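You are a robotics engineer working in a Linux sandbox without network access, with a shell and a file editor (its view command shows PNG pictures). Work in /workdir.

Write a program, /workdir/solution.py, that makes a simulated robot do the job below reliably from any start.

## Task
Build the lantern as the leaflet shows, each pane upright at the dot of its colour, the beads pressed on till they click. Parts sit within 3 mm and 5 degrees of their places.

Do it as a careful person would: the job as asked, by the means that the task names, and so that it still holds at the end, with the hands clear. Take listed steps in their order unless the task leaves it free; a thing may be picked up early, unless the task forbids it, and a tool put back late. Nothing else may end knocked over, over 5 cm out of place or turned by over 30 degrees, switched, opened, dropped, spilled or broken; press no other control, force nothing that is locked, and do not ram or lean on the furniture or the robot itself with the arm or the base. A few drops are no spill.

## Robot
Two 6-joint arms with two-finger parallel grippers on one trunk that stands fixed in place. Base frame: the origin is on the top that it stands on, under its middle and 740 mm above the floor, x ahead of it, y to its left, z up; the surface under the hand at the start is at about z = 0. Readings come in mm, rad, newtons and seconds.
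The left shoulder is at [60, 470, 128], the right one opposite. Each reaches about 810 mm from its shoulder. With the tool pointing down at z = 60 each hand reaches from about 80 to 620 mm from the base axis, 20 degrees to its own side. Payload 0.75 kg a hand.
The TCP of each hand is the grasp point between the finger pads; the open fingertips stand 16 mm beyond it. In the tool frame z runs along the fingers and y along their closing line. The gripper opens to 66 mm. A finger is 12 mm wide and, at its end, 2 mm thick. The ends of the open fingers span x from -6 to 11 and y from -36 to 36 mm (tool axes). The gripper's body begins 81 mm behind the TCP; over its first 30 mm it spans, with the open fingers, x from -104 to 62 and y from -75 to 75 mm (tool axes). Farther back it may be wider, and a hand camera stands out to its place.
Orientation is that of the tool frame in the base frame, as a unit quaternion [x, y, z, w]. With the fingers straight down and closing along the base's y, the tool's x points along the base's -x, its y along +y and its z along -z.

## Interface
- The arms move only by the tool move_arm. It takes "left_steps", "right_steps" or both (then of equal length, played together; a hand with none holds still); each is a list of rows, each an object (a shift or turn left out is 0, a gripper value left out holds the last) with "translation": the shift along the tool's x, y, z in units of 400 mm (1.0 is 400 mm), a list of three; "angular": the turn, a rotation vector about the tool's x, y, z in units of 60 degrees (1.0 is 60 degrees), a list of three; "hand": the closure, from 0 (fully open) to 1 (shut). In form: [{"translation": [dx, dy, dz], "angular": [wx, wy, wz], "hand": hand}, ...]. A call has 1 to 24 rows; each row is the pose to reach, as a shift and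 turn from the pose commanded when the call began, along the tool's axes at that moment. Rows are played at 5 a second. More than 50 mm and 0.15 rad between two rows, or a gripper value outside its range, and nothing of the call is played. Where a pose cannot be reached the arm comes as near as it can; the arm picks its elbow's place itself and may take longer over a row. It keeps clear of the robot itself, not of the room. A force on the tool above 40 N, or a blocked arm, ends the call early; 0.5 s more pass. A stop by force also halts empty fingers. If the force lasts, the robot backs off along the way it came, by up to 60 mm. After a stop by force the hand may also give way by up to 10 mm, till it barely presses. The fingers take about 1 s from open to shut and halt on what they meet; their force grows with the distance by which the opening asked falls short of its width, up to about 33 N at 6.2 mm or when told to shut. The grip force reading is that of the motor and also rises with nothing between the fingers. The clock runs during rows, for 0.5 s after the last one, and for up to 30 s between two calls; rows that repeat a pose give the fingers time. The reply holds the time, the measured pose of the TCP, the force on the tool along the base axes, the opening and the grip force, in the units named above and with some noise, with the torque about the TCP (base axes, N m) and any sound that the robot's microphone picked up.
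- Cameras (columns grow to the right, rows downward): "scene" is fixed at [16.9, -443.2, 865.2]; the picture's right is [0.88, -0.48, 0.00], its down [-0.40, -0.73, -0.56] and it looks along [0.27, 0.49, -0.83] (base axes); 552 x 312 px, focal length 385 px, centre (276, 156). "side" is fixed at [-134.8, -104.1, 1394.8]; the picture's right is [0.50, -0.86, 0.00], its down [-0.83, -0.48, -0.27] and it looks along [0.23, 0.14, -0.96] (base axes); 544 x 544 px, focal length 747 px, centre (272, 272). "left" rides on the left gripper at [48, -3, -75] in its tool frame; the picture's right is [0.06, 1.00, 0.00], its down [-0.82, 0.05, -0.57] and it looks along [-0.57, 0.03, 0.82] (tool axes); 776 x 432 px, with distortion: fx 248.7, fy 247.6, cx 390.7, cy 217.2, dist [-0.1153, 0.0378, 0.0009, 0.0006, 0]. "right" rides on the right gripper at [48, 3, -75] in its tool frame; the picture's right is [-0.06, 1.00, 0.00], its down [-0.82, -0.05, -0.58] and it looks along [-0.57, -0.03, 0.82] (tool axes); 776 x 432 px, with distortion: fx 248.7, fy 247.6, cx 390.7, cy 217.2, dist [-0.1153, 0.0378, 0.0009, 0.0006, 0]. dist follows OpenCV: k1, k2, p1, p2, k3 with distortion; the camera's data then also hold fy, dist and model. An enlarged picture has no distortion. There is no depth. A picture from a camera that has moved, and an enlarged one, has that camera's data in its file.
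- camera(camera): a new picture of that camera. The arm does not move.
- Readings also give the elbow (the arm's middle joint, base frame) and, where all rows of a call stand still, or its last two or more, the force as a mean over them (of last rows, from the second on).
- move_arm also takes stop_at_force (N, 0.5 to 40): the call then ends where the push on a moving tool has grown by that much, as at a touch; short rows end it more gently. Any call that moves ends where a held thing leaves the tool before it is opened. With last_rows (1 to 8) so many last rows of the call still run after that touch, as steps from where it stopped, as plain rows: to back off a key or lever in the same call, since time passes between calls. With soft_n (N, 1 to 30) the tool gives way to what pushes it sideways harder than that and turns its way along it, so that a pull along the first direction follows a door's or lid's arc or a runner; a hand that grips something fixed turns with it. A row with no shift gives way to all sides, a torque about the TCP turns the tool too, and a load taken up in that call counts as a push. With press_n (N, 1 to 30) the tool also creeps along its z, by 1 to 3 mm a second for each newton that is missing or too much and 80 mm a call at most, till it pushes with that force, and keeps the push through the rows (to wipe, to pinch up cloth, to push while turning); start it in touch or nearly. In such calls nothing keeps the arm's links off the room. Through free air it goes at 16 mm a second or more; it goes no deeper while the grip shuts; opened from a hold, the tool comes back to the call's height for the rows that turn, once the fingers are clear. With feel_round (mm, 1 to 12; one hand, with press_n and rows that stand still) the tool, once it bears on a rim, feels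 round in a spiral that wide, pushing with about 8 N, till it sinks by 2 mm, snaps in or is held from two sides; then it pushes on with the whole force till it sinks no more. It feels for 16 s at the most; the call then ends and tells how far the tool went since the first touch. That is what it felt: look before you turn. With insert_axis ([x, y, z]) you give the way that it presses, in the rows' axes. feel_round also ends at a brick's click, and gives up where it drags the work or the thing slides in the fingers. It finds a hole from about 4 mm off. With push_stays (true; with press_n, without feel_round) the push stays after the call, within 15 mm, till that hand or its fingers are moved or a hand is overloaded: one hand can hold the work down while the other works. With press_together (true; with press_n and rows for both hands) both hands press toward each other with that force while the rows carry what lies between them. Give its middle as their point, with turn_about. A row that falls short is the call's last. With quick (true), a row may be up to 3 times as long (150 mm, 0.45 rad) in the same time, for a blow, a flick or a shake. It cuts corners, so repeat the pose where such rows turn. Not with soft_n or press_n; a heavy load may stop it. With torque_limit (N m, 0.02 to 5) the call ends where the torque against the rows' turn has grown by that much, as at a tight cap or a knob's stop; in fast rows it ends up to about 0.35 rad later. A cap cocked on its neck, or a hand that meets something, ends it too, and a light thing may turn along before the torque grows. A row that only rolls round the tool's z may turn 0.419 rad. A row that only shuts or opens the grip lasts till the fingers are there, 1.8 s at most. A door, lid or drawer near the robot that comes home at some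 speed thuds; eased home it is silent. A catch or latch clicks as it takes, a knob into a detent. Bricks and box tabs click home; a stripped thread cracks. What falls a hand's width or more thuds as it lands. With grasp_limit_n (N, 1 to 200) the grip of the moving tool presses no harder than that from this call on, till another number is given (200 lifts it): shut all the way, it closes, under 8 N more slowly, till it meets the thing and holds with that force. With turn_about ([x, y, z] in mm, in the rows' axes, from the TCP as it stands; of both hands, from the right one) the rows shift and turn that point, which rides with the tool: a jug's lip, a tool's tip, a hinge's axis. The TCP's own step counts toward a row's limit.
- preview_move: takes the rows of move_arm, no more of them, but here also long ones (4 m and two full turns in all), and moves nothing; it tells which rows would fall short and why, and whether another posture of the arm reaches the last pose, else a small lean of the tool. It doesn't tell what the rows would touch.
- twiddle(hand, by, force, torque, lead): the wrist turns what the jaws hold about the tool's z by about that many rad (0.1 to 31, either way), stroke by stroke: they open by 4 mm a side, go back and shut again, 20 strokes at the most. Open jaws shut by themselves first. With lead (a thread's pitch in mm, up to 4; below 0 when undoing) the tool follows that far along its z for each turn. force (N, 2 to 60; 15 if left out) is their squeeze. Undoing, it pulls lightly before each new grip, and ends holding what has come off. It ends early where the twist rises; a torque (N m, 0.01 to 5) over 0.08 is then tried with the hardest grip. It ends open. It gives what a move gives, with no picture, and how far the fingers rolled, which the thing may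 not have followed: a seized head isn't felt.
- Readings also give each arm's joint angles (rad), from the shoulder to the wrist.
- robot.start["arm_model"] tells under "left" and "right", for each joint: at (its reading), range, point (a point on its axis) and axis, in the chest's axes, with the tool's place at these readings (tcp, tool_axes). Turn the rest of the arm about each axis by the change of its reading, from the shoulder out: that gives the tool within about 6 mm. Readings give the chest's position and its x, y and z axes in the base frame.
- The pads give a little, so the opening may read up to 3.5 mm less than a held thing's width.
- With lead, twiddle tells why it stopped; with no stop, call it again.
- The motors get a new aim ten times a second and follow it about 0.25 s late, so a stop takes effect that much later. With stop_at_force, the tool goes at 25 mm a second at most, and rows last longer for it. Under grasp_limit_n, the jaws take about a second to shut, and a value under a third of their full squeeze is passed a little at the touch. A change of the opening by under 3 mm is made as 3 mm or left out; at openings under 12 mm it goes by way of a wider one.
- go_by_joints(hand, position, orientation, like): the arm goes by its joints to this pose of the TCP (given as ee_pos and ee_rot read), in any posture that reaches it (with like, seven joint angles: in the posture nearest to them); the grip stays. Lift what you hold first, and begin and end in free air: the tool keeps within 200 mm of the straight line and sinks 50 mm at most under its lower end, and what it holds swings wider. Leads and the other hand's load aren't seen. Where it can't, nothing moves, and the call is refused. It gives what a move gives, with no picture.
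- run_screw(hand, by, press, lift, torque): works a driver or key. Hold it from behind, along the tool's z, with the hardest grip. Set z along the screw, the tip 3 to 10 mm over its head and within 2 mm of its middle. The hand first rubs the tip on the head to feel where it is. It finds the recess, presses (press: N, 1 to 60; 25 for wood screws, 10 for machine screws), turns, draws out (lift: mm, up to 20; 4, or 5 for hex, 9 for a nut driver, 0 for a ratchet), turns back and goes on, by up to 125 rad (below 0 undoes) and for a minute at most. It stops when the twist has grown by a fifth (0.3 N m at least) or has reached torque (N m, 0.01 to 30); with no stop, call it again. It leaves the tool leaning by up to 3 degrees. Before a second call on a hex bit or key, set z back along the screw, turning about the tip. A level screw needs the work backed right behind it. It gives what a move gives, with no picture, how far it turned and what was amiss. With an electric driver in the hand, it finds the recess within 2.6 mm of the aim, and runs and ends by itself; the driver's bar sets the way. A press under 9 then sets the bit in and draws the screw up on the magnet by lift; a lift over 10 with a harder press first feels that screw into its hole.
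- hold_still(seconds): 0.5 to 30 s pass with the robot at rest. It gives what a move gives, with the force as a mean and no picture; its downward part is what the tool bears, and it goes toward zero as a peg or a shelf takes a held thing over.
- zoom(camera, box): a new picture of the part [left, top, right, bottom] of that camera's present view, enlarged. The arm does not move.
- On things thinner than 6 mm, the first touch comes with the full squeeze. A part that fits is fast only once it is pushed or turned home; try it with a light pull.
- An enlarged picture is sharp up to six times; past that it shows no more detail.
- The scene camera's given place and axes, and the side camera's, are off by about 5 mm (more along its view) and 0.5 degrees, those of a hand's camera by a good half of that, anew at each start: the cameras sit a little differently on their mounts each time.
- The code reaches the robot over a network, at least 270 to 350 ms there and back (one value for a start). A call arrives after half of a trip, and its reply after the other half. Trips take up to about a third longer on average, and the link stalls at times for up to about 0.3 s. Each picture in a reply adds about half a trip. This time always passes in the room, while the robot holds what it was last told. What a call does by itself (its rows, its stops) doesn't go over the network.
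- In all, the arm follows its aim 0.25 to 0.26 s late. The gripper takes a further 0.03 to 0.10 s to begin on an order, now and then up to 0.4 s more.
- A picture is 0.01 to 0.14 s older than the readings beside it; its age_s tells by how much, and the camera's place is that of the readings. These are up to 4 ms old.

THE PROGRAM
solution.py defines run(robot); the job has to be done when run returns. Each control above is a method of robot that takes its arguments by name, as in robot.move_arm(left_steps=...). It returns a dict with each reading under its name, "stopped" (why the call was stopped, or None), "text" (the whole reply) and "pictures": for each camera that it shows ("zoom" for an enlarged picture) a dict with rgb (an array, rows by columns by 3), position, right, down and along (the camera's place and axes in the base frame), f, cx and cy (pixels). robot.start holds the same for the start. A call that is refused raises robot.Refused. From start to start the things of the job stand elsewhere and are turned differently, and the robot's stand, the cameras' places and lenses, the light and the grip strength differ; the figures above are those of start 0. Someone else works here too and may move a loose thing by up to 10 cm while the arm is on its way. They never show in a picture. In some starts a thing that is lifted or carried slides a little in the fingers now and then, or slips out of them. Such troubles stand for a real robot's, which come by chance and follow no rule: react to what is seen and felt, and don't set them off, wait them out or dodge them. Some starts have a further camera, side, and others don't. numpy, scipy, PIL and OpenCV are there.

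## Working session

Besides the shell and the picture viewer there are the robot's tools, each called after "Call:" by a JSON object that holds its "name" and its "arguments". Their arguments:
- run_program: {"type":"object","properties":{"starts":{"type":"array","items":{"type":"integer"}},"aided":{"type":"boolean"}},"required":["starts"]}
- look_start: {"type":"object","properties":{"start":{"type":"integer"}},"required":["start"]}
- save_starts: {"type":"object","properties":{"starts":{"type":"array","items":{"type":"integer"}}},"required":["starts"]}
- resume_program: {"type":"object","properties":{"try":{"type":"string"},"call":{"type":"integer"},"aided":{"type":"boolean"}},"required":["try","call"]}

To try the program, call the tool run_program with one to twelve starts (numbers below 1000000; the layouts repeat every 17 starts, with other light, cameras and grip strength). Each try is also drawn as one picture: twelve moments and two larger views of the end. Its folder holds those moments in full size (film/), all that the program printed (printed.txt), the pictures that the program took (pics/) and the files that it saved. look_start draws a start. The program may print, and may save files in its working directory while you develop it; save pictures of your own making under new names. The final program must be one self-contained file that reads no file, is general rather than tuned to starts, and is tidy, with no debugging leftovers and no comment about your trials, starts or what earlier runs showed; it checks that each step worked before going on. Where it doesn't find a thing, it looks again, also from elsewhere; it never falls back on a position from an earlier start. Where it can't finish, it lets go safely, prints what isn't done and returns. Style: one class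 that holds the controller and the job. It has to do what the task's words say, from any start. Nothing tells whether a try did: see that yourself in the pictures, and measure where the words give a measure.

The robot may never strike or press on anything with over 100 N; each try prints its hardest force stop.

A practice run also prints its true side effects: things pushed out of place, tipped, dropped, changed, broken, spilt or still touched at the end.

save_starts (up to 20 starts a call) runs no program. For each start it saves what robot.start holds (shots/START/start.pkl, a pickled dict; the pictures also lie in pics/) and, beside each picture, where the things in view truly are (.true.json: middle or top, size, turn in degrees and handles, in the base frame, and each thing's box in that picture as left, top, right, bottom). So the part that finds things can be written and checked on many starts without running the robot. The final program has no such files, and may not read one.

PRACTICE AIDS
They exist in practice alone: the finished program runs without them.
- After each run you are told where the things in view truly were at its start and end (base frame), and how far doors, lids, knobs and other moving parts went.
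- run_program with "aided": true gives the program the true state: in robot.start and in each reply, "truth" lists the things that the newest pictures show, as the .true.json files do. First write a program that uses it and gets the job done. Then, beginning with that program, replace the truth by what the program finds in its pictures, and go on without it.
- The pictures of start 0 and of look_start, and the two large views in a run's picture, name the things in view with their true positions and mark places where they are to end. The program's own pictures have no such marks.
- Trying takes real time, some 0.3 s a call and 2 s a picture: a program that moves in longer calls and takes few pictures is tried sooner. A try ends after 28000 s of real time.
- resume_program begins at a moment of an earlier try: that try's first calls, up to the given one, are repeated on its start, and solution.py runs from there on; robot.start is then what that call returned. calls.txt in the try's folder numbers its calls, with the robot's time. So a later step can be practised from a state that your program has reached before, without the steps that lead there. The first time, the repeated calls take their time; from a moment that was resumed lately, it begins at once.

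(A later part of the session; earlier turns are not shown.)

```bash
cd /workdir && cat src/e_body.py && sed -n 1,420p src/f_job.py
```

```text
from d_calib import *
#<<<

# ---------------------------------------------------------------- the robot's own body

OPEN = 66.0
# A finger's pieces in the tool's frame: from x to x, the thickness, and from z to z.
FINGER = ((-6, 7, 4, 4, 16), (-11, 12, 9, -12, 4), (-19, 19, 17, -34, -12), (-25, 25, 22, -76, -34))
GRIPPER = np.array([box(22, 75, -100, -76), box(28, 28, -135, -100), box(38, 42, -215, -135),
                    box(38, 24, -145, -88, (-66, 0)), box(21, 9, -92, -66, (43, 0))])
UPPER_ARM = np.array([[(70, -45, -20), (330, 45, 75)]], float)
FOREARM = np.array([[(-25, -40, -28), (325, 40, 28)]], float)
MAST = np.array([box(50, 50, 0, 50), box(32, 32, 50, 105), box(130, 130, 640, 760, (-130, 0))]
                + [box(28, 18, z, z + 60, (22 - 0.32 * z, 0)) for z in range(100, 640, 60)])
FOOT = np.array([box(95, 95, 0, 20), box(66, 66, 20, 85), box(60, 55, 0, 70, (-140, 0))])
LEVERS = np.array([550, 550, 420, 200, 220, 110.0])     # mm that the hand may move for a rad of each joint


def gripper_boxes(gap):
    fingers = [box((x1 - x0) / 2, thick / 2, z0, z1, ((x0 + x1) / 2, side * (gap + thick) / 2))
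               for x0, x1, thick, z0, z1 in FINGER for side in (-1, 1)]
    return np.vstack([fingers, GRIPPER])


@functools.cache
def link_points(gap):
    """Points over the upper arm, the forearm and the gripper, each in its own frame."""
    boxes = gripper_boxes(gap)
    return skin(UPPER_ARM, 35), skin(FOREARM, 30), np.vstack([skin(boxes[:8], 9), skin(boxes[8:], 16)])


def arm_solids(arm, angles, gap):
    """The links of an arm as pairs of a pose and boxes."""
    return list(zip(arm_frames(arm, angles), (UPPER_ARM, FOREARM, gripper_boxes(gap))))


def box_distance(points, boxes):
    """How far the nearest of some points is from some boxes, for each row of points."""
    points = points[..., None, :]
    beyond = np.maximum(np.maximum(boxes[:, 0] - points, points - boxes[:, 1]), 0)
    return np.linalg.norm(beyond, axis=-1).min(axis=(-1, -2))


def comfort(arm, angles):
    """How far, in rad, postures are from the joints' ends, a stretched elbow and a straight wrist.
    It is below 0 for those that are out of reach or fold the gripper onto its own arm."""
    spare = np.concatenate([angles - arm.low, arm.high - angles, -0.25 - angles[..., 2:3], angles[..., 4:5] - 0.2,
                            2.0 - np.abs(angles[..., 3:4])], axis=-1).min(axis=-1)
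    spare = np.nan_to_num(spare, nan=-1.0)
    fine = spare > 0
    upper, fore, tool = arm_frames(arm, angles[fine])
    corners = skin(np.vstack([GRIPPER[[0, 3]], [box(6, 36, 15, 16)]]), 999)
    apart = np.minimum(box_distance(apply(inv(upper) @ tool, corners), UPPER_ARM) - 20,
                       box_distance(apply(inv(fore) @ tool, corners), FOREARM))
    spare[fine] = np.minimum(spare[fine], (apart - 15) / 100)
    return spare


def span(angles, others):
    """About how far the hand moves between postures."""
    return np.linalg.norm((angles - others) * LEVERS, axis=-1)


def between(start, end, step):
    """The poses of a straight move in steps of about so many mm, without the first one."""
    move = untwist(inv(start) @ end)
    count = int(max(np.linalg.norm(move[:3]), 200 * np.linalg.norm(move[3:])) / step) + 1
    return start @ np.array([twist(move * part) for part in np.linspace(0, 1, count + 1)[1:]])


# ---------------------------------------------------------------- grips

# For each kind: where along the thing the pads go and how far down the fingertips may reach, the
# number of ways round, the most that the tool leans, the width held and the opening to take it.
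GRIPS = {
    "light": SimpleNamespace(places=[(0, 6.5)], ways=24, lean=70, width=38, opening=54),
    "post": SimpleNamespace(places=[(0, 66)], ways=4, lean=70, width=24, opening=48),
    "pane": SimpleNamespace(places=[(0, 67), (-16, 67), (16, 67), (-21, 42), (21, 42)], ways=2, lean=80, width=3, opening=24),
    "roof": SimpleNamespace(places=[(0, 11)], ways=4, lean=60, width=34, opening=60),
    "bead": SimpleNamespace(places=[(0, 4)], ways=24, lean=60, width=18, opening=36),
}
PAD = 8.0       # the middle of the pads, beyond the TCP


@functools.cache
def grip_poses(kind):
    """Tool poses in a thing's frame that close level across it, and a cost for each."""
    grip = GRIPS[kind]
    x, z, tilt = np.array([(x, z, lean * DEG) for x, z in grip.places for lean in range(-grip.lean, grip.lean + 1, 10)]).T
    poses = shift(x, 0, z + 8 * np.cos(tilt) + 6.5 * np.abs(np.sin(tilt))) @ turn(Y, np.pi - tilt) @ shift(z=-PAD)
    return poses, (tilt / (40 * DEG)) ** 2 + np.abs(x) / 30


def ways_round(kind):
    return turn(Z, np.arange(GRIPS[kind].ways) * 2 * np.pi / GRIPS[kind].ways)
from e_body import *
#<<<

# ---------------------------------------------------------------- the job

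ROOM = 25.0         # kept round the arm and its load on the way
BACK = 55.0         # how far behind a grip the hand starts
HOVER = 136.0       # the height of a part's foot when it is brought over the base
LIFT = 35.0         # how far a part goes straight up from the table
SAG = np.array([0, 8, 6, 0, 0, 0]) / 1000               # what the joints hang below their aim
FRICTION = np.array([4.5, 10, 5.5, 3, 4.5, 5]) / 1000   # what they trail behind it
FLAT = np.array([1, 1, 0, 0, 0, 1.0])                   # the play of a thing that stands on the table
VIEW_PLAY = np.array([1.0] * 3 + [0.3 * DEG] * 3)
# How high above its seat a part's foot comes free of what it slides on or into.
ENTRY = {"light": 5.0, "post": ROD_TIP - DECK, "pane": POST_TOP - DECK, "roof": ROD_TIP - POST_TOP, "bead": ROD_TIP - ROOF_TOP}


def play_of(length, angle):
    return np.array([length] * 3 + [angle * DEG] * 3)


def new_thing(kind, form, local, parent=None):
    return SimpleNamespace(kind=kind, shape=form, local=local, parent=parent, colour=None, seated=False, likeness=1.0)


def corners(thing, tools=None):
    boxes = thing.shape.boxes
    return apply(pose_of(thing, tools), skin([(boxes[:, 0].min(axis=0), boxes[:, 1].max(axis=0))], 999))


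class Lantern:
    """Drives both arms, keeps track of the parts and puts them together."""

    def __init__(self, robot):
        self.robot, self.reply = robot, robot.start
        self.lenses = {name: robot.start["pictures"][name] for name in HANDS + ("scene",)}
        self.balance = {name: table_grey(lens) for name, lens in self.lenses.items()}
        self.nominal = {hand: nominal_arm(robot.start, hand) for hand in HANDS}
        for hand, arm in self.nominal.items():
            arm.camera = inv(self.reading(hand)) @ camera_pose(self.lenses[hand])
        self.arms = {hand: corrected_arm(self.nominal[hand], 0 * ERROR_PLAY) for hand in HANDS}
        self.drives = {hand: SimpleNamespace() for hand in HANDS}
        for hand in HANDS:
            self.lose_aim(hand)
        self.fixtures = np.vstack([MAST] + [FOOT + (*arm.root[:2, 3], 0) for arm in self.nominal.values()])
        self.fixture_cloud = skin(self.fixtures, 14)
        self.floor = 260.0      # nothing goes lower till the table has been looked over
        self.scene, self.base, self.dots = [], None, {}
        self.rng = np.random.default_rng(0)

    # ------------------------------------------------------------ readings

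    def reading(self, hand):
        pose = shift(*self.reply[hand + "_ee_pos"])
        pose[:3, :3] = Rotation.from_quat(self.reply[hand + "_ee_rot"]).as_matrix()
        return pose

    def angles(self, hand):
        return arm_angles(self.nominal[hand], self.reading(hand)) + self.arms[hand].offsets

    def tool(self, hand):
        return tool_pose(self.arms[hand], self.angles(hand))

    def tools(self):
        return {hand: self.tool(hand) for hand in HANDS}

    def gap(self, hand):
        return self.reply[hand + "_finger_gap"]

    def load(self, hand):
        return next((thing for thing in self.scene if thing.parent == hand), None)

    # ------------------------------------------------------------ moving

    def lose_aim(self, hand):
        """Goes on from the reading, where the pose that the robot aims at isn't known."""
        vars(self.drives[hand]).update(aim=self.reading(hand), goal=self.angles(hand), lead=np.zeros(6),
                                       slack=np.zeros(6), known=False)

    def renew_aim(self, hand):
        """Gives the robot a known pose to aim at."""
        drive = self.drives[hand]
        pose = tool_pose(self.nominal[hand], self.angles(hand) - self.arms[hand].offsets + SAG)
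        try:
            self.reply = self.robot.go_by_joints(hand=hand, position=pose[:3, 3].tolist(), like=self.reply[hand + "_joint angles"],
                                                 orientation=Rotation.from_matrix(pose[:3, :3]).as_quat().tolist())
        except self.robot.Refused:
            return
        self.lose_aim(hand)
        if not self.reply["stopped"]:
            drive.aim, drive.known = pose, True

    def play(self, hand, path, gap=None, **options):
        """Sends an arm through these angles, each a little ahead for friction. Returns whether
        it went all the way."""
        drive = self.drives[hand]
        if not np.isfinite(path).all():
            raise RuntimeError("a pose is out of reach")
        for first in range(0, len(path), 24):
            rows, back = [], inv(drive.aim)
            for angles in path[first:first + 24]:
                drive.slack = np.clip(drive.slack + 6 * (angles - drive.goal), -FRICTION, FRICTION)
                drive.goal = angles
                drive.aim = tool_pose(self.nominal[hand], angles + drive.lead + drive.slack - self.arms[hand].offsets)
                move = untwist(back @ drive.aim)
                rows.append({"translation": (move[:3] / 400).tolist(), "angular": (move[3:] / (60 * DEG)).tolist()})
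                if gap is not None:
                    rows[-1]["hand"] = 1 - gap / OPEN
            self.reply = self.robot.move_arm(**{hand + "_steps": rows}, **options)
            if self.reply["stopped"]:
                self.lose_aim(hand)
                return False
        return True

    def set_gap(self, hand, gap, **options):
        self.play(hand, [self.drives[hand].goal] * 2, gap, **options)

    def slide(self, hand, pose, step=8.0, **options):
        """Moves the tool in a straight line, by so many mm a row."""
        arm = self.arms[hand]
        poses = between(tool_pose(arm, self.drives[hand].goal), pose, step)
        path = arm_angles(arm, np.concatenate([poses, poses[-1:]]))
        if np.abs(np.diff(np.vstack([self.drives[hand].goal, path]), axis=0)).max() > 0.5:
            raise RuntimeError("the wrist is at its end")
        return self.play(hand, path, **options)

    def settle(self, hand, pose, within, marks=((0, 0, PAD),), tries=6):
        """Moves the tool to a pose nearby, and makes up for what it falls short till these
        points of its frame are within so many mm (along x, y and z). Returns whether they are."""
        drive = self.drives[hand]
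        self.slide(hand, pose)
        for count in range(tries + 1):
            misses = (apply(self.tool(hand), marks) - apply(pose, marks)) @ np.atleast_2d(within).T
            if np.abs(misses).max() < 1 or count == tries:
                return np.abs(misses).max() < 1
            goal = arm_angles(self.arms[hand], pose)
            short = np.clip(goal - self.angles(hand), -0.02, 0.02)
            drive.lead = drive.lead + 0.7 * short
            drive.slack = np.clip(drive.slack + 4 * short, -FRICTION, FRICTION)
            self.play(hand, [goal] * 2)

    def travel(self, hand, goal, gap=None):
        """Takes an arm to a posture by a free way."""
        drive = self.drives[hand]
        if not drive.known and self.clearance(hand, self.angles(hand)[None])[0] > 12:
            self.renew_aim(hand)
        for stop in self.route(hand, goal):
            drive.lead = np.clip(drive.lead, SAG - 0.01, SAG + 0.01) if not drive.known else SAG
            speed = 0.75 if self.load(hand) else 1.0
            poses = tool_pose(self.arms[hand], np.linspace(drive.goal, stop, 9))
            steps = np.array([untwist(move) for move in inv(poses[:-1]) @ poses[1:]])
            count = int(8 * max(np.linalg.norm(steps[:, :3], axis=1).max() / 36, np.linalg.norm(steps[:, 3:], axis=1).max() / 0.11) / speed) + 1
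            parts = np.r_[np.arange(1, count + 1) / count, 1][:, None]
            if not self.play(hand, drive.goal + parts * (stop - drive.goal), gap):
                raise RuntimeError(f"the {hand} arm was stopped on its way")
            if span(self.angles(hand), stop) > 30:
                self.lose_aim(hand)
                raise RuntimeError(f"the {hand} arm didn't get where it was sent")

    def park(self, hand):
        x, y = self.arms[hand].root[:2, 3]
        goal = arm_angles(self.arms[hand], shift(x + 230, y, 350) @ turn(Y, np.pi))
        if span(self.angles(hand), goal) > 30:
            self.travel(hand, goal)

    # ------------------------------------------------------------ keeping clear

    def arm_points(self, hand, angles, gap=None):
        """Points over an arm and its gripper: as it is, with its load, or empty and open by gap."""
        frames, load = arm_frames(self.arms[hand], angles), self.load(hand)
        parts = list(zip(frames, link_points(round(self.gap(hand) if gap is None else gap))))
        if load and gap is None:
            parts.append((frames[2] @ load.local, load.shape.cloud))
        return np.concatenate([apply(pose, points) for pose, points in parts], axis=-2)

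    def obstacles(self, hand, ignore=None, other_arm=True):
        """Search trees of the things and of the other arm, each with the extra room that it needs."""
        things = [t for t in self.scene if t.parent not in HANDS and t is not ignore]
        clouds = [(np.vstack([self.fixture_cloud] + [apply(pose_of(t), t.shape.cloud) for t in things]), 0.0)]
        if other_arm:
            clouds.append((self.arm_points(OTHER[hand], self.angles(OTHER[hand])), 25.0))
        return [(cKDTree(cloud), extra) for cloud, extra in clouds]

    def clearance(self, hand, angles, gap=None, obstacles=None):
        """How near an arm comes to anything in each of these postures, up to a little over ROOM."""
        points = self.arm_points(hand, angles, gap)
        links = sum(len(part) for part in link_points(0)[:2])
        room = np.minimum(points[:, links:, 2].min(axis=1) - self.floor, ROOM + 10)
        for tree, extra in obstacles or self.obstacles(hand):
            room = np.minimum(room, tree.query(points, distance_upper_bound=ROOM + 10 + extra)[0].min(axis=1) - extra)
        return room

    def route(self, hand, goal):
        """The stops of a short free way to a posture."""
        arm, obstacles = self.arms[hand], self.obstacles(hand)
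        ends = np.array([self.drives[hand].goal, goal])
        at_ends = self.clearance(hand, ends, obstacles=obstacles)

        def free(a, b):
            way = np.linspace(a, b, int(span(a, b) / 22) + 3)[1:-1]
            need = np.minimum((at_ends - 2 + 0.12 * span(way[:, None], ends)).min(axis=1), ROOM)
            return all(np.all(self.clearance(hand, way[i::3], obstacles=obstacles) > need[i::3]) for i in range(min(3, len(way))))

        if free(*ends):
            return ends[1:]
        poses = tool_pose(arm, ends)
        near = [arm_angles(arm, moved) for far in (60, 130, 220) for moved in (shift(z=far) @ poses, poses @ shift(z=-far))]
        near += [ends + (0, rise, 0, 0, 0, 0) for rise in (0.15, 0.3, 0.5)]
        mixed = ends[0] + self.rng.uniform(0, 1, (60, 6)) * (ends[1] - ends[0]) + self.rng.normal((0, 0.35, 0, 0, 0, 0), 0.25, (60, 6))
        stops = np.vstack(near + [mixed])
        stops = stops[comfort(arm, stops) > 0]
        stops = np.vstack([ends, stops[self.clearance(hand, stops, obstacles=obstacles) > ROOM]])
        lengths, tried = span(stops[:, None], stops) + 120, set()
        lengths[0, 1] = lengths[1, 0] = np.inf
        for _ in range(150):
            before, way = dijkstra(lengths, indices=1, return_predecessors=True)[1], [0]
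            while way[-1] not in (1, -9999):
                way.append(before[way[-1]])
            if way[-1] != 1:
                break
            for leg in zip(way, way[1:]):
                if leg not in tried and not free(*stops[list(leg)]):
                    lengths[leg] = lengths[leg[::-1]] = np.inf
                    break
                tried.add(leg)
            else:
                return stops[way[1:]]
        raise RuntimeError(f"the {hand} arm finds no free way")

    # ------------------------------------------------------------ looking

    def snap(self, camera, points=None):
        """An enlarged picture round these points, or of the whole view, with the arms' readings."""
        lens = self.lenses[camera]
        size = np.array(lens["rgb"].shape[1::-1])
        low, high = 0 * size, size
        if points is not None:
            pose = self.tool(camera) @ self.arms[camera].camera if camera in HANDS else camera_pose(lens)
            pixels = project(SimpleNamespace(pose=pose, focal=lens["f"], centre=(lens["cx"], lens["cy"])), points).clip(0, size)
            half = size * np.clip(np.max((np.ptp(pixels, axis=0) * 1.1 + 8) / size), 1 / 6, 1) / 2
            middle = np.clip((pixels.min(axis=0) + pixels.max(axis=0)) / 2, half, size - half)
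            low, high = middle - half, middle + half
        picture = self.robot.zoom(camera=camera, box=np.r_[low, high].clip(0, np.tile(size, 2)).tolist())["pictures"]["zoom"]
        read = {hand: self.reading(hand) for hand in HANDS}
        if camera in HANDS:
            read[camera] = camera_pose(picture) @ inv(self.nominal[camera].camera)
        return SimpleNamespace(camera=camera, picture=picture, gaps={hand: self.gap(hand) for hand in HANDS},
                               angles={hand: arm_angles(self.nominal[hand], read[hand]) for hand in HANDS})

    def view(self, shot):
        """A picture placed by what is now known of the arms."""
        view = make_view(shot.picture, camera_pose(shot.picture), self.balance[shot.camera])
        view.robot = [(np.eye(4), self.fixtures)]
        for hand, arm in self.arms.items():
            solids = arm_solids(arm, shot.angles[hand] + arm.offsets, shot.gaps[hand])
            view.tools[hand] = solids[2][0]
            if hand == shot.camera:
                view.pose, solids = view.tools[hand] @ arm.camera, [(view.tools[hand], solids[2][1][:-1])]
            view.robot += solids
        return view

    def look(self, camera, points=None):
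        return self.view(self.snap(camera, points))

    def viewpoints(self, hand, points, elevations, distances, rolls=(-70, -35, 0, 35, 70), aside=22, ignore=None):
        """Postures from which a hand's camera looks at some points, with the directions of sight
        and the share of the points that nothing hides."""
        arm, middle = self.arms[hand], points.mean(axis=0)
        bearing, elevation, distance = (part.ravel() for part in np.meshgrid(np.arange(0, 360, 15) * DEG, np.array(elevations) * DEG, distances))
        eyes = shift(*middle) @ turn(Z, bearing) @ turn(Y, QUARTER + elevation) @ shift(z=-distance)
        poses = eyes[:, None] @ turn(Z, np.array(rolls) * DEG) @ turn(Y, aside * DEG) @ shift(*-arm.camera[:3, 3])
        angles = arm_angles(arm, poses)
        fine = (comfort(arm, angles) > 0.1) & (poses[..., 2, 3] > self.floor + ROOM) & (poses[..., 0, 3] > 0)
        tools, other = self.tools(), OTHER[hand]
        solids = [(np.eye(4), self.fixtures)] + arm_solids(self.arms[other], self.angles(other), self.gap(other))
        solids += [(pose_of(t, tools), t.shape.boxes) for t in self.scene if t is not ignore]
        shown = np.zeros(len(eyes))
        for i in np.flatnonzero(fine.any(axis=1)):
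            shown[i] = 1 - np.any([hidden(points, eyes[i, :3, 3], *solid, own=True) for solid in solids], axis=0).mean()
        rows = np.nonzero(fine)[0]
        return angles[fine], eyes[rows, :3, 2], shown[rows]

    def go_best(self, hand, angles, merits):
        """Takes an arm to the best of these postures that is free, and returns its number."""
        obstacles = self.obstacles(hand)
        order = np.argsort(span(angles, self.angles(hand)) / 5000 - merits)
        for first in range(0, len(order), 20):
            few = order[first:first + 20]
            few = few[self.clearance(hand, angles[few], obstacles=obstacles) > ROOM]
            if len(few):
                self.travel(hand, angles[few[0]], None if self.load(hand) else OPEN)
                return few[0]
        raise RuntimeError(f"the {hand} camera finds no place to look from")

    def locate(self, thing, views, play, least=0.45):
        """Fits a thing to some views. If it isn't there, it stays as it was and False is returned."""
        before, scene = thing.local, [t for t in self.scene if t is not thing] + [thing]
        seek(views, thing, play, scene)
        gain = seek(views, thing, play / 3, scene)
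        loose = [(view, VIEW_PLAY) for view in views] if len(views) > 1 else []
        share, count = refine(views, [(thing, play)] + loose, scene).get(id(thing), (0, 0))
        if gain < 0.2 or share < least or count < 15:
            thing.local = before
        return thing.local is not before

    # ------------------------------------------------------------ getting to know the table

    def look_over(self, hand, wide=0.0):
        """Pictures of a hand's side of the table from high above."""
        side, shots = np.sign(self.arms[hand].root[1, 3]), []
        for x, y in ((400, 420), (130, 230), (380, 30)):
            points = oblong(60, 60, 0, np.array([x, side * y]) + self.rng.uniform(-wide, wide, 2))
            angles, sights, shown = self.viewpoints(hand, points, (50, 65, 80), (470, 540), range(-180, 180, 30), aside=12)
            self.go_best(hand, angles, shown - sights[:, 2] + self.rng.uniform(0, wide / 300, len(shown)))
            shots.append(self.snap(hand))
        self.park(hand)
        return shots

    def find_base(self, shots):
        """The base's rough pose, from the picture that shows it best."""
        found = []
        for view in map(self.view, shots):
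            base = new_thing("base", base_shape(), next(likely_places([view], base_shape(), {}, [])))
            seek([view], base, FLAT * play_of(10, 6), [base])
            gain = seek([view], base, FLAT * play_of(4, 3), [base])
            share, count = refine([view], [(base, FLAT * play_of(4, 3))], [base]).get(id(base), (0, 0))
            found.append((gain * share * min(count, 100), base))
        return max(found, key=lambda pair: pair[0])[1]

    def sight_base(self, hand, sightings, shots, colours):
        """Looks at the base from several sides, for the arm's errors and the colours of the dots."""
        base, play = self.base, play_of(6, 3.2)
        points = corners(base)
        angles, _, shown = self.viewpoints(hand, points, (30, 42, 55, 70, 82), (300, 360, 430, 520), ignore=base)
        far = np.linalg.norm(tool_pose(self.arms[hand], angles)[:, :3, 3] - points.mean(axis=0), axis=1)
        visited, misses = [self.angles(hand)], 0
        while len(visited) < 9 and misses < 3:
            novelty = np.min([np.linalg.norm((angles - old) * (2, 1.5, 1.5, 1, 1, 0.5), axis=1) for old in visited], axis=0)
            visited.append(angles[self.go_best(hand, angles, np.minimum(novelty, 1.5) + 3 * shown - far / 500)])
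            shot = self.snap(hand, points + 0.35 * (points - points.mean(axis=0)))
            view = self.view(shot)
            seek([view], view, play, [base], base)
            seek([view], view, play * (1, 1, 1, 0.3, 0.3, 0.5), [base], base)
            if refine([view], [(view, 2 * play), (base, 0 * play)], [base]).get(id(base), (0, 0))[0] < 0.55:
                misses += 1
                continue
            sightings.append((hand, shot.angles[hand], inv(view.pose) @ base.local))
            dots = project(view, apply(base.local, circle(DOT_OUT, DECK, count=4)))
            colours += [sample(colour_map(view, colour), dots[None])[0] for colour in PANE_COLOURS]
            if len(visited) % 4 == 2:
                shots.append(self.snap(hand))
        self.park(hand)

    def calibrate(self, shots):
        """Finds the base, and from it how the arms truly stand."""
        self.base = self.find_base(shots)
        self.scene, sightings, colours = [self.base], [], np.zeros((4, 4))
        for hand in HANDS:
            self.sight_base(hand, sightings, shots, colours)
        for _ in range(2):
            if min(sum(hand == seen[0] for seen in sightings) for hand in HANDS) < 5:
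                raise RuntimeError("the base wasn't seen well enough")
            errors, pose, misses = solve_errors(self.nominal, sightings, self.base.local)
            sightings = [seen for seen, miss in zip(sightings, misses) if miss < 1.5]
        for hand in HANDS:
            self.drives[hand].goal = self.drives[hand].goal + errors[hand][:6] - self.arms[hand].offsets
            self.arms[hand] = corrected_arm(self.nominal[hand], errors[hand])
        self.base.local = pose
        order = max(itertools.permutations(range(4)), key=lambda dots: colours[range(4), dots].sum())
        self.dots = dict(zip(PANE_COLOURS, order))

    def try_out(self, kind, pose, views):
        """A thing fitted to the views from a rough pose, with how much it looks like its kind."""
        thing = new_thing(kind, SHAPES[kind](), pose)
        play = FLAT * play_of(4 + thing.shape.boxes[0, 1, 0] / 20, 8 if thing.shape.symmetry < 24 else 0)
        scene = self.scene + [thing]
        seek(views, thing, play, scene)
        gain = seek(views, thing, play / 2, scene)
        share, points = refine(views, [(thing, play / 2)], scene).get(id(thing), (0, 0))
        thing.likeness = gain * share * points / (points + 40)
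        return thing

    def find(self, kind, count, views, known):
        """Adds to the scene what looks like this kind of thing, till that many clearly do."""
        found = []
        for pose in itertools.islice(likely_places(views, SHAPES[kind](), known, self.scene), 2 * count + 3):
            starts = [pose @ turn(Z, angle * DEG) for angle in ((0, 30, 60) if kind == "post" else (0,))]
            thing = max((self.try_out(kind, start, views) for start in starts), key=lambda t: t.likeness)
            apart = min(np.linalg.norm((pose_of(t) - thing.local)[:2, 3]) for t in self.scene if t.parent not in HANDS)
            if thing.likeness > 0.08 and apart > 17:
                self.scene.append(thing)
                found.append(thing)
            if sum(t.likeness > 0.22 for t in found) >= count:
                break
        return found

    def find_panes(self, block, views):
        """Adds the panes that stand in the block."""
        fits = {}
        for colour, slot in itertools.product(PANE_COLOURS, SLOTS):
            pane = new_thing("pane", pane_shape(colour), shift(slot, 0, 6) @ turn(Z, QUARTER), block)
            pane.colour = colour
            fits[colour, slot] = seek(views, pane, np.array([1.5, 1.5, 0, 0, 1.5 * DEG, 0]), [block, pane]), pane
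        order = max(itertools.permutations(SLOTS), key=lambda slots: sum(fits[pair][0] for pair in zip(PANE_COLOURS, slots)))
        self.scene += [fits[pair][1] for pair in zip(PANE_COLOURS, order)]
        return fits

    def survey(self):
        for hand in HANDS:
            self.play(hand, np.linspace(self.angles(hand), self.angles(hand) + (0, 0.3, 0, 0, 0, 0), 8))
        for hand in HANDS:
            self.park(hand)
        shots = [self.snap("scene")] + [shot for hand in HANDS for shot in self.look_over(hand)]
        self.calibrate(shots)
        views, known = [self.view(shot) for shot in shots], {}
        seek(views[:1], views[0], play_of(6, 0.5), self.scene, self.base)
        for kind, count in (("leaflet", 1), ("block", 1), ("roof", 1), ("post", 4), ("light", 1), ("bead", 4)):
            found = self.find(kind, count, views, known)
            if kind == "block":
                self.find_panes(found[-1], views)
```

```bash
cd /workdir && sed -n 420,640p src/f_job.py
```

```text
                self.find_panes(found[-1], views)
        self.floor = 0.0
        self.table = np.float32([pose_of(t)[:2, 3] for t in self.scene if t.likeness > 0.22] + [arm.root[:2, 3] for arm in self.arms.values()])

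    # ------------------------------------------------------------ choosing grips

    def hold_costs(self, hand, thing, pose, grips, rise, gap, wanted=True):
        """What it costs a hand to hold a thing at a pose, for each way round and each grip. It is
        infinite where the hand can't move in along its fingers or carry the thing up by rise."""
        tools = pose @ ways_round(thing.kind)[:, None] @ grips
        angles = arm_angles(self.arms[hand], np.stack([tools, tools @ shift(z=-BACK), shift(z=rise) @ tools]))
        spare = comfort(self.arms[hand], angles).min(axis=0)
        fine = (spare > 0.04) & (np.abs(angles - angles[0]).max(axis=(0, 3)) < 1) & wanted
        costs = np.full(fine.shape, np.inf)
        if fine.any():
            obstacles = self.obstacles(hand, thing, other_arm=False)
            room = np.min([self.clearance(hand, stage[fine], gap, obstacles) for stage in angles[:2]], axis=0)
            costs[fine] = np.where(room > 2.5, (6 / np.maximum(room, 4)) ** 2 + 0.12 / spare[fine] + np.abs(angles[0, fine, 3]) / 4, np.inf)
        return costs

    def seat_costs(self, hand, thing, seat, grips, wanted=True):
        pose = self.base.local @ seat
        return self.hold_costs(hand, thing, pose, grips, HOVER - pose[2, 3], GRIPS[thing.kind].width + 14, wanted)

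    def table_costs(self, hand, thing, pose, grips, wanted=True):
        return self.hold_costs(hand, thing, pose, grips, LIFT, GRIPS[thing.kind].opening, wanted)

    def free_spots(self, thing):
        """Poses on the table with room for a thing, those that suit both arms best first."""
        spots = np.array(list(itertools.product(range(60, 460, 20), range(-300, 301, 20))), float)
        spots = spots[[cv2.pointPolygonTest(cv2.convexHull(self.table), spot, False) >= 0 for spot in spots]]
        cloud = self.obstacles(HANDS[0], thing, other_arm=False)[0][0].data
        room = cKDTree(cloud[cloud[:, 2] < 150, :2]).query(spots)[0] - np.linalg.norm(thing.shape.boxes[0, 1, :2])
        far = np.max([np.linalg.norm(spots - arm.root[:2, 3], axis=1) for arm in self.arms.values()], axis=0)
        merits = np.where(room > 14, np.minimum(room, 70) - far / 2.5, -np.inf)
        while np.isfinite(merits.max()):
            spot = spots[merits.argmax()]
            merits[np.linalg.norm(spots - spot, axis=1) < 45] = -np.inf
            for angle in (0, 25, -25) if thing.shape.symmetry < 24 else (0,):
                yield shift(*spot) @ turn(Z, angle * DEG)

    def relays(self, hand, thing, grips, costs, ends):
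        """Ways to go on by setting a thing down, for either hand to take it anew."""
        new_grips = grip_poses(thing.kind)[0]
        for spot in itertools.islice(self.free_spots(thing), 24):
            put = costs + self.table_costs(hand, thing, spot, grips, np.isfinite(costs)).min(axis=0)
            if np.isfinite(put.min()):
                on = min((self.table_costs(taker, thing, spot, new_grips, np.isfinite(end)) + end).min() for taker, end in ends.items())
                if np.isfinite(on):
                    yield SimpleNamespace(cost=put.min() + on + 6, grip=put.argmin(), spot=spot, taking=None)

    def handovers(self, hand, thing, grips, costs, ends):
        """Ways to go on by passing a pane to the other hand in the air."""
        taker, gap = OTHER[hand], GRIPS["pane"].opening
        new_grips = (ways_round("pane")[:, None] @ grip_poses("pane")[0]).reshape(-1, 4, 4)
        sums = costs[:, None] + np.tile(ends[taker], 2)
        x, y, z, yaw, roll = (part.ravel() for part in np.meshgrid(
            (180, 260, 340), (-120, 0, 120), (220, 290), np.arange(0, 360, 20) * DEG, np.arange(-40, 41, 20) * DEG))
        spots = shift(x, y, z) @ turn(Z, yaw) @ turn(Y, roll)
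        body = link_points(gap)[2]
        tree, bulky = cKDTree(body), body[:, 2] < -40
        for pair in np.argsort(sums, axis=None)[:np.isfinite(sums).sum()]:
            give, take = np.unravel_index(pair, sums.shape)
            apart = tree.query(apply(inv(grips[give]) @ new_grips[take], body))[0]
            if apart.min() < 12 or apart[bulky].min() < 35:
                continue
            angles = {h: arm_angles(self.arms[h], np.stack([spots @ grip, spots @ grip @ shift(z=-BACK)]))
                      for h, grip in ((hand, grips[give]), (taker, new_grips[take]))}
            spare = np.min([np.minimum(comfort(self.arms[h], a), 0.6) - np.abs(a[..., 3]) / 10 for h, a in angles.items()], axis=(0, 1))
            for i in np.argsort(-spare)[:min(4, np.sum(spare > 0.05))]:
                room = min(self.clearance(h, a[:, i], gap, self.obstacles(h, thing, other_arm=False)).min() for h, a in angles.items())
                if room > ROOM:
                    yield SimpleNamespace(cost=sums[give, take] + 0.3 / spare[i] + 20 / apart.min() + 6, grip=give, spot=spots[i], taking=new_grips[take])
                    break

    def way_on(self, hand, thing, grips, costs, seat):
        """Which of these grips, at these costs so far, gets a thing to its seat best. The answer
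        holds the spot where the thing changes grip on its way, if it must."""
        direct = costs + self.seat_costs(hand, thing, seat, grips, np.isfinite(costs)).min(axis=0)
        ways = [SimpleNamespace(cost=direct.min(), grip=direct.argmin(), spot=None)]
        if direct.min() > 12 and np.isfinite(costs.min()):
            new_grips, extras = grip_poses(thing.kind)
            ends = {taker: extras + self.seat_costs(taker, thing, seat, new_grips).min(axis=0) for taker in HANDS}
            ways += itertools.islice((self.handovers if thing.kind == "pane" else self.relays)(hand, thing, grips, costs, ends), 4)
        return min(ways, key=lambda way: way.cost)

    def choose(self, things, seat):
        """The thing, the hand and the grip to begin with."""
        grips, extras = grip_poses(things[0].kind)
        ends = {hand: self.seat_costs(hand, things[0], seat, grips).min(axis=0) for hand in HANDS}
        starts = [(thing, hand, extras + self.table_costs(hand, thing, pose_of(thing), grips)) for thing in things for hand in HANDS]
        starts.sort(key=lambda start: min((start[2] + ends[start[1]]).min(), start[2].min() + 12))
        for thing, hand, costs in starts:
            way = self.way_on(hand, thing, grips, costs.min(axis=0), seat)
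            if np.isfinite(way.cost):
                return thing, hand, ways_round(thing.kind)[costs[:, way.grip].argmin()] @ grips[way.grip]
        raise RuntimeError(f"no hand can bring a {things[0].kind} to its place")

    def seats(self):
        """What goes where on the base, in the leaflet's order."""
        rods = np.array(CORNERS) * PITCH
        steps = [("light", None, shift(z=DECK))] + [("post", None, shift(*rod, DECK)) for rod in rods]
        steps += [("pane", colour, turn(Z, self.dots[colour] * QUARTER) @ shift(PITCH, 0, DECK) @ turn(Z, QUARTER)) for colour in PANE_COLOURS]
        return steps + [("roof", None, shift(z=POST_TOP))] + [("bead", None, shift(*rod, ROOF_TOP)) for rod in rods]

    # ------------------------------------------------------------ taking and setting down

    def go_to(self, hand, pose, gap=None):
        self.travel(hand, arm_angles(self.arms[hand], pose), gap)

    def holds(self, hand, thing):
        return -4.5 < self.gap(hand) - GRIPS[thing.kind].width < 3 and self.gap(hand) > 0.6

    def close_on(self, hand, thing, grip):
        """Moves in along the fingers and shuts them on a thing."""
        pose = pose_of(thing, self.tools())
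        self.settle(hand, pose @ grip @ shift(z=-28), np.eye(3) / 2.5, tries=2)
        self.settle(hand, pose @ grip, np.eye(3) / 1.2, tries=4)
        self.set_gap(hand, 0)
        if not self.holds(hand, thing):
            self.set_gap(hand, GRIPS[thing.kind].opening)
            self.slide(hand, pose @ grip @ shift(z=-BACK))
            raise RuntimeError(f"the fingers missed the {thing.kind}")
        thing.parent, thing.local = hand, inv(self.tool(hand)) @ pose
        thing.local[1, 3] = 0.0

    def take(self, hand, thing, grip):
        """Picks a thing up from the table or the block."""
        self.park(OTHER[hand])
        self.set_gap(hand, GRIPS[thing.kind].opening)
        self.go_to(hand, pose_of(thing) @ grip @ shift(z=-BACK))
        stand = thing.parent or thing
        play = np.array([3, 3, 1, 0, 0, 5 * DEG * (stand.shape.symmetry < 24)])
        views = [self.look(hand, np.vstack([corners(stand), corners(thing)]) + self.rng.normal(0, 8, (16, 3)))]
        if not self.locate(stand, views, play):
            raise RuntimeError(f"the {thing.kind} isn't where it was")
        self.close_on(hand, thing, grip)
        self.slide(hand, shift(z=LIFT) @ self.tool(hand))

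    def let_go(self, hand, parent):
        """Opens the fingers a little and draws them back. The load then rides on parent."""
        thing, tool = self.load(hand), self.tool(hand)
        thing.local = (inv(pose_of(parent)) if parent else np.eye(4)) @ tool @ thing.local
        thing.parent = parent
        self.set_gap(hand, GRIPS[thing.kind].width + 14)
        self.slide(hand, tool @ shift(z=-BACK))

    def watch(self, hand, points, count):
        """Views of what a hand holds and of these points: from its own camera, and from the other
        hand's in so many directions."""
        watcher, thing = OTHER[hand], self.load(hand)
        shown = np.vstack([points, corners(thing, self.tools())])
        angles, sights, share = self.viewpoints(watcher, shown, (20, 30, 42), (260, 340, 430, 520), (-60, -30, 0, 30, 60))
        far = np.linalg.norm(tool_pose(self.arms[watcher], angles)[:, :3, 3] - shown.mean(axis=0), axis=1)
        merits, level = 2 * share - far / 1500, unit(sights[:, :2])
        crossing = np.abs(level[:, None, 0] * level[:, 1] - level[:, None, 1] * level[:, 0])
        first = self.go_best(watcher, angles, merits + (count > 1) * (merits + 1.2 * crossing).max(axis=1, initial=0))
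        views = [self.look(watcher, shown)]
        if count > 1:
            self.go_best(watcher, angles, merits + 1.2 * crossing[first])
            views.append(self.look(watcher, shown))
        return views + [self.look(hand, shown)]

    def measure(self, thing, views, rough):
        """Fits a held thing and the base to the views. Returns whether both were found."""
        in_hand = np.array([2.5, 1, 2.5, 1.5 * DEG, 3 * DEG, 1.5 * DEG]) * rough
        on_table = FLAT * play_of(2, 1.5) * rough
        if rough >= 1:
            for scale in (1, 0.3):
                seek(views, self.base, on_table * scale, self.scene)
                seek(views, thing, in_hand * scale, self.scene)
        unknowns = [(thing, in_hand), (self.base, on_table)] + [(view, VIEW_PLAY) for view in views]
        shares = refine(views, unknowns, self.scene)
        return min(shares.get(id(t), (0, 0))[0] for t in (thing, self.base)) > 0.4

    def line_up(self, hand, seat):
        """Brings a hand's load over its seat and measures both. Returns the seat, turned as suits."""
        thing = self.load(hand)
        grip = inv(thing.local)
        seat = seat @ ways_round(thing.kind)[self.seat_costs(hand, thing, seat, grip[None])[:, 0].argmin()]
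        self.park(OTHER[hand])
        self.go_to(hand, shift(z=HOVER - seat[2, 3]) @ self.base.local @ seat @ grip)
        marks = apply(self.base.local, np.vstack([oblong(PITCH, PITCH, ROD_TIP), oblong(50, 50, DECK)]))
        mouth = apply(self.base.local @ seat @ shift(z=ENTRY[thing.kind]), oblong(*thing.shape.boxes[0, 1, :2], 2))
        views = self.watch(hand, np.vstack([marks, mouth, mouth]), 2)
        if not self.measure(thing, views, 1):
            raise RuntimeError(f"the {thing.kind} or the base isn't where it should be")
        return seat, views

    def over(self, hand, seat, height):
        """The tool's pose that puts its load so high above a seat."""
        return shift(z=height) @ self.base.local @ seat @ inv(self.load(hand).local)

    def foot_marks(self, hand):
        thing = self.load(hand)
        return apply(thing.local, oblong(*thing.shape.boxes[0, 1, :2], 0))

    def insert(self, hand, seat, views):
        thing, entry = self.load(hand), ENTRY[self.load(hand).kind]
        self.settle(hand, self.over(hand, seat, entry + 5), np.eye(3) / 2.5, self.foot_marks(hand), tries=2)
        shown = np.vstack([apply(self.base.local @ seat, oblong(35, 35, entry - 25)), corners(thing, self.tools())])
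        views = views + [self.look(OTHER[hand], shown)]
        self.measure(thing, views, 0.5)
        self.settle(hand, self.over(hand, seat, entry + 3), np.diag([1 / 0.7, 1 / 0.7, 1 / 2]), self.foot_marks(hand))
        for height in (entry - 5, entry - 14, entry - 40, 0):
            self.slide(hand, self.over(hand, seat, max(height, 0)), 3)
            self.note(hand, seat)
            if height <= 0:
                break
        self.let_go(hand, self.base)
        thing.seated = self.locate(thing, [self.look(OTHER[hand], corners(thing))], play_of(1.5, 2))

    def fit(self, kind, colour, seat):
        things = [t for t in self.scene if t.kind == kind and t.colour == colour and not t.seated]
        thing, hand, grip = self.choose(things, seat)
        self.take(hand, thing, grip)
        self.insert(hand, *self.line_up(hand, seat))


def run(robot):
    Lantern(robot).build()
```

```bash
cd /workdir && cat dev/wrap.py dev/traces.py dev/replay.py dev/fake.py dev/plan.py; ls runs/014_start0 | head -80
```

```text
"""Development wrapper: logs, overlays, checkpoints."""
import sys,os,pickle,time,traceback,glob; sys.path[:0]=['/workdir/dev','/workdir']
import numpy as np, cv2
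np.set_printoptions(precision=2,suppress=True,linewidth=200)
cv2.setNumThreads(1)
class Spy:
    def __init__(s,robot,log): s.r=robot; s.n=0; s.start=robot.start; s.Refused=robot.Refused; s.log=log; s.truth=robot.start.get('truth'); s.t=robot.start.get('time',0)
    def __getattr__(s,name):
        def f(**k):
            s.n+=1
            try: r=getattr(s.r,name)(**k)
            except s.Refused as e: s.log('REFUSED',name,e); raise
            s.t=r.get('time',s.t); s.last=r
            if r.get('truth'): s.truth=r['truth']
            extra=[l for l in r['text'].split('\n') if l and not l.startswith(('time','left_','right_','chest','left joints','right joints'))]
            if name not in('zoom','camera') and (extra or r['stopped']): s.log('  NOTE',name,r['stopped'],extra)
            return r
        return f
def make(M):
    class Dev(M.Lantern):
        def __init__(s,robot,state=None):
            s.logf=open('log.txt','w'); spy=Spy(robot,s.log); s.npic=0; s.t0=time.time()
            if state: vars(s).update(pickle.load(open(state,'rb'))); s.robot=spy; spy.n=s.calls
            else: M.Lantern.__init__(s,spy)
        def log(s,*a): print(f'[{s.robot.n} {s.robot.t:.0f}s]',*a,file=s.logf,flush=True)
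        def save(s,tag):
            s.calls=s.robot.n; pickle.dump({k:v for k,v in vars(s).items() if k not in('robot','logf','t0')},open(f'ck_{s.calls:04d}_{tag}.pkl','wb')); s.log('CHECKPOINT',tag,f'real {time.time()-s.t0:.0f} cpu {time.process_time():.0f}')
        def draw(s,views,tag,things=None):
            for v in views:
                im=np.clip(v.rgb/v.balance*120,0,255).astype(np.uint8)[...,::-1].copy()
                for t in things or s.scene:
                    l=M.outline(v,t,s.scene+[x for x in things or [] if not any(x is y for y in s.scene)],250)
                    for (x,y),o in zip(l.pixels,l.outer): cv2.circle(im,(int(x),int(y)),1 if o else 0,(0,255,0) if o else (255,0,255),-1)
                s.npic+=1; cv2.putText(im,f'{s.npic} c{s.robot.n} {tag}',(4,18),0,.6,(0,255,255),2); cv2.imwrite(f'v{s.npic:03d}_{tag}.jpg',im)
    def trace(name,show=lambda s,a,r:'',before=None):
        if not hasattr(M.Lantern,name): return
        f=getattr(M.Lantern,name)
        def g(s,*a,**k):
            if before: before(s,a)
            try: r=f(s,*a,**k)
            except Exception as e:
                if not getattr(e,'seen',0): e.seen=1; s.log('RAISE in',name,repr(e))
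                raise
            x=show(s,a,r)
            if x is not None: s.log(name,x)
            return r
        setattr(Dev,name,g)
    import importlib.util
    exec(open('/workdir/dev/traces.py').read(),dict(M=M,trace=trace,np=np,Dev=Dev,pickle=pickle))
    return Dev
def where(M,P): v=M.untwist(P); return f'({v[0]:.1f} {v[1]:.1f} {v[2]:.1f}|{np.degrees(v[3]):.1f} {np.degrees(v[4]):.1f} {np.degrees(v[5]):.1f})'
from wrap import where
W=lambda P:where(M,P)
def spy(name):
    f=getattr(M,name); f=getattr(f,'orig',f)
    def g(*a,**k): r=f(*a,**k); setattr(M,'last_'+name,r); return r
    g.orig=f; setattr(M,name,g)
for n in('seek','refine','solve_errors'): spy(n)
shares=lambda s:{t.kind+str(i):(round(float(M.last_refine[id(t)][0]),2),M.last_refine[id(t)][1]) for i,t in enumerate(s.scene) if id(t) in M.last_refine}
trace('find_base',lambda s,a,r:W(r.local))
trace('calibrate',lambda s,a,r:(pickle.dump(a[0],open('shots.pkl','wb')),f'{W(s.base.local)} {s.dots} {M.last_solve_errors[2]}')[1])
trace('find',lambda s,a,r:a[0]+' '+' '.join(f'{t.likeness:.2f}@{t.local[0,3]:.0f},{t.local[1,3]:.0f}' for t in r))
trace('find_panes',lambda s,a,r:str(np.array([g for g,_ in r.values()]).reshape(4,4).tolist().__class__(np.round(np.array([g for g,_ in r.values()]).reshape(4,4),2).tolist())))
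trace('survey',lambda s,a,r:s.save('survey'))
trace('locate',lambda s,a,r:(s.draw(a[1],'locate_'+a[0].kind),f'{a[0].kind} {r} gain {M.last_seek:.2f} {shares(s)} {W(a[0].local)}')[1])
trace('settle',lambda s,a,r:f'{r} {a[0]} miss {(s.tool(a[0])-a[1])[:3,3]} lead {s.drives[a[0]].lead*1000}')
trace('route',lambda s,a,r:None if len(r)<2 else f'{a[0]} {len(r)} legs')
trace('travel',lambda s,a,r:None)
def note(s,hand,seat):
    P=M.inv(s.base.local@seat)@M.pose_of(s.load(hand),s.tools()); s.log('   at',W(P),'F',s.reply[hand+'_wrist_force'],'gap',s.gap(hand))
Dev.note=note
trace('choose',lambda s,a,r:f'{r[0].kind} {r[1]} at {W(M.pose_of(r[0]))} tilt {np.degrees(np.arccos(-r[2][2,2])):.0f}')
trace('close_on',lambda s,a,r:f'gap {s.gap(a[0])} force {s.reply[a[0]+"_gripper_force"]} {W(a[1].local)}')
def before_measure(s,a): s._b=(a[0].local.copy(),s.base.local.copy())
trace('measure',lambda s,a,r:(s.draw(a[1] if a[2]>=1 else a[1][-1:],'measure_'+a[0].kind),f'{r} part {W(a[0].local@M.inv(s._b[0]))} base {W(M.inv(s._b[1])@s.base.local)} {shares(s)}')[1],before_measure)
trace('take',lambda s,a,r:s.save('took_'+a[1].kind))
trace('line_up',lambda s,a,r:(setattr(s,'lined',(a[0],r)),s.save('lined'),delattr(s,'lined'))[1])
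trace('fit',lambda s,a,r:s.save('fit_'+a[0]))
import sys,pickle,glob,time; sys.path[:0]=['/workdir/src','/workdir/dev','/workdir']
import f_job as M
from f_job import *
from mont import mont
from wrap import where
np.set_printoptions(precision=2,suppress=True,linewidth=200)
W=lambda P:where(M,P)
def state(path):
    L=Lantern.__new__(Lantern); vars(L).update(pickle.load(open(sorted(glob.glob('/workdir/runs/'+path))[-1],'rb'))); return L
def bgr(v,k=120): return np.clip((v.rgb/v.balance if hasattr(v,'rgb') else v.image)*k,0,255).astype(np.uint8)[...,::-1].copy()
def draw(v,things,scene=None,k=120):
    im=bgr(v,k)
    for t in things:
        l=outline(v,t,scene or things,300)
        for (x,y),o in zip(l.pixels,l.outer): cv2.circle(im,(int(x),int(y)),1 if o else 0,(0,255,0) if o else (255,0,255),-1)
    return im
"""A kinematic stand-in for the robot, for dry runs without pictures."""
import sys,pickle; sys.path[:0]=['/workdir/src','/workdir/dev','/workdir']
from f_job import *
class Fake:
    class Refused(Exception): pass
    def __init__(s,S):
        s.start=pickle.load(open(f'/workdir/shots/{S}/start.pkl','rb')); s.r={k:v for k,v in s.start.items() if k!='pictures'}; s.T={}; s.rows=0; s.calls=0
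        for h in HANDS: s.T[h]=shift(*s.r[h+'_ee_pos']); s.T[h][:3,:3]=Rotation.from_quat(s.r[h+'_ee_rot']).as_matrix()
    def out(s):
        s.calls+=1
        for h in HANDS: s.r[h+'_ee_pos']=s.T[h][:3,3].tolist(); s.r[h+'_ee_rot']=Rotation.from_matrix(s.T[h][:3,:3]).as_quat().tolist()
        return dict(s.r)
    def move_arm(s,**k):
        for h in HANDS:
            last=np.eye(4)
            for row in k.get(h+'_steps',[]):
                P=twist(np.r_[np.array(row['translation'])*400,np.array(row['angular'])*np.pi/3]); d=untwist(inv(last)@P); last=P; s.rows+=1
                if np.linalg.norm(d[:3])>50 or np.linalg.norm(d[3:])>.15: raise s.Refused(f'step {d}')
                if 'hand' in row: s.r[h+'_finger_gap']=66*(1-row['hand'])
            s.T[h]=s.T[h]@last
        return s.out()
    def go_by_joints(s,hand,position,orientation,like):
        s.T[hand]=shift(*position); s.T[hand][:3,:3]=Rotation.from_quat(orientation).as_matrix(); return s.out()
    def zoom(s,camera,box):
        p=dict(s.start['pictures'][camera])
        if camera in HANDS:
            T0=shift(*s.start[camera+'_ee_pos']); T0[:3,:3]=Rotation.from_quat(s.start[camera+'_ee_rot']).as_matrix()
            C=s.T[camera]@inv(T0)@camera_pose(p); p.update(right=C[:3,0],down=C[:3,1],along=C[:3,2],position=C[:3,3])
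        return dict(pictures=dict(zoom=p))
"""Dry run of the planner on the true layouts."""
import sys,time,re; sys.path.insert(0,'/workdir/dev')
from fake import *
np.set_printoptions(precision=2,suppress=True,linewidth=200)
KIND={'battery tea light':'light','cap bead':'bead','grooved post':'post','lantern base':'base','lantern roof':'roof','slotted block':'block'}
LEAF={0:(564,2,-85),1:(610,-69,-84),2:(617,172,-84),4:(595,-42,-101),6:(632,131,-89),7:(648,-92,-93),8:(646,85,-91),9:(565,35,-89),11:(635,9,-92),12:(550,58,-90),13:(678,22,-90)}
def layout(S,L):
    txt=open('/workdir/truth_all.txt').read().split('--- ')[S+1]
    for m in re.finditer(r'   ([a-z ]+) \[(.*?)\] \[.*?\] (\S+)',txt):
        if m[1] in KIND: x,y,z=eval(m[2]); L.scene.append(new_thing(KIND[m[1]],SHAPES[KIND[m[1]]](),shift(x,y)@turn(Z,float(m[3])*DEG)))
    get=lambda k:[t for t in L.scene if t.kind==k]
    L.base=get('base')[0]; L.dots=dict(yellow=0,blue=1,green=2,red=3)
    for c,x in zip(('green','red','blue','yellow'),SLOTS[::-1]):
        p=new_thing('pane',pane_shape(c),shift(x,0,6)@turn(Z,QUARTER),get('block')[0]); p.colour=c; L.scene.append(p)
    if S in LEAF: x,y,a=LEAF[S]; L.scene.append(new_thing('leaflet',leaflet_shape(),shift(x,y)@turn(Z,a*DEG)@shift(y=-97)))
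    L.floor=0.; L.table=np.float32([pose_of(t)[:2,3] for t in L.scene]+[a.root[:2,3] for a in L.arms.values()])
tilt=lambda g:round(np.degrees(np.arccos(-g[2,2])))
if __name__=='__main__':
  for S in map(int,sys.argv[1:]):
    L=Lantern(Fake(S)); layout(S,L); t0=time.time(); out=[]
    for kind,colour,seat in L.seats():
        things=[t for t in L.scene if t.kind==kind and t.colour==colour and not t.seated]; s=kind[:2]+':'
        try:
            thing,hand,grip=L.choose(things,seat)
            for _ in range(4):
                way=L.way_on(hand,thing,grip[None],np.zeros(1),seat); s+=f'{hand[0].upper()}{tilt(grip)}'
                if way.spot is None: s+=f'({way.cost:.0f})'; break
                if way.taking is not None: hand,grip=OTHER[hand],way.taking; s+='~'
                else: thing.local=way.spot; s+='_'; thing,hand,grip=L.choose([thing],seat)
        except RuntimeError as e: s+='FAIL'; thing=things[0]
        thing.parent,thing.local,thing.seated=L.base,seat,True; out.append(s)
    print(S,' '.join(out),f'{time.time()-t0:.0f}s',flush=True)
calls.txt
ck_0066_survey.pkl
ck_0073_took_light.pkl
ck_0081_lined.pkl
ck_0089_fit_light.pkl
ck_0100_took_post.pkl
ck_0108_lined.pkl
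ck_0125_fit_post.pkl
ck_0135_took_post.pkl
ck_0142_lined.pkl
ck_0160_fit_post.pkl
ck_0169_took_post.pkl
ck_0177_lined.pkl
ck_0195_fit_post.pkl
ck_0206_took_post.pkl
ck_0213_lined.pkl
ck_0231_fit_post.pkl
film
film.png
log.txt
pics
printed.txt
shots.pkl
solution.py
v001_locate_light.jpg
v002_measure_light.jpg
v003_measure_light.jpg
v004_measure_light.jpg
v005_measure_light.jpg
v006_locate_light.jpg
v007_locate_post.jpg
v008_measure_post.jpg
v009_measure_post.jpg
v010_measure_post.jpg
v011_measure_post.jpg
v012_locate_post.jpg
v013_locate_post.jpg
v014_measure_post.jpg
v015_measure_post.jpg
v016_measure_post.jpg
v017_measure_post.jpg
v018_locate_post.jpg
v019_locate_post.jpg
v020_measure_post.jpg
v021_measure_post.jpg
v022_measure_post.jpg
v023_measure_post.jpg
v024_locate_post.jpg
v025_locate_post.jpg
v026_measure_post.jpg
v027_measure_post.jpg
v028_measure_post.jpg
v029_measure_post.jpg
v030_locate_post.jpg
```

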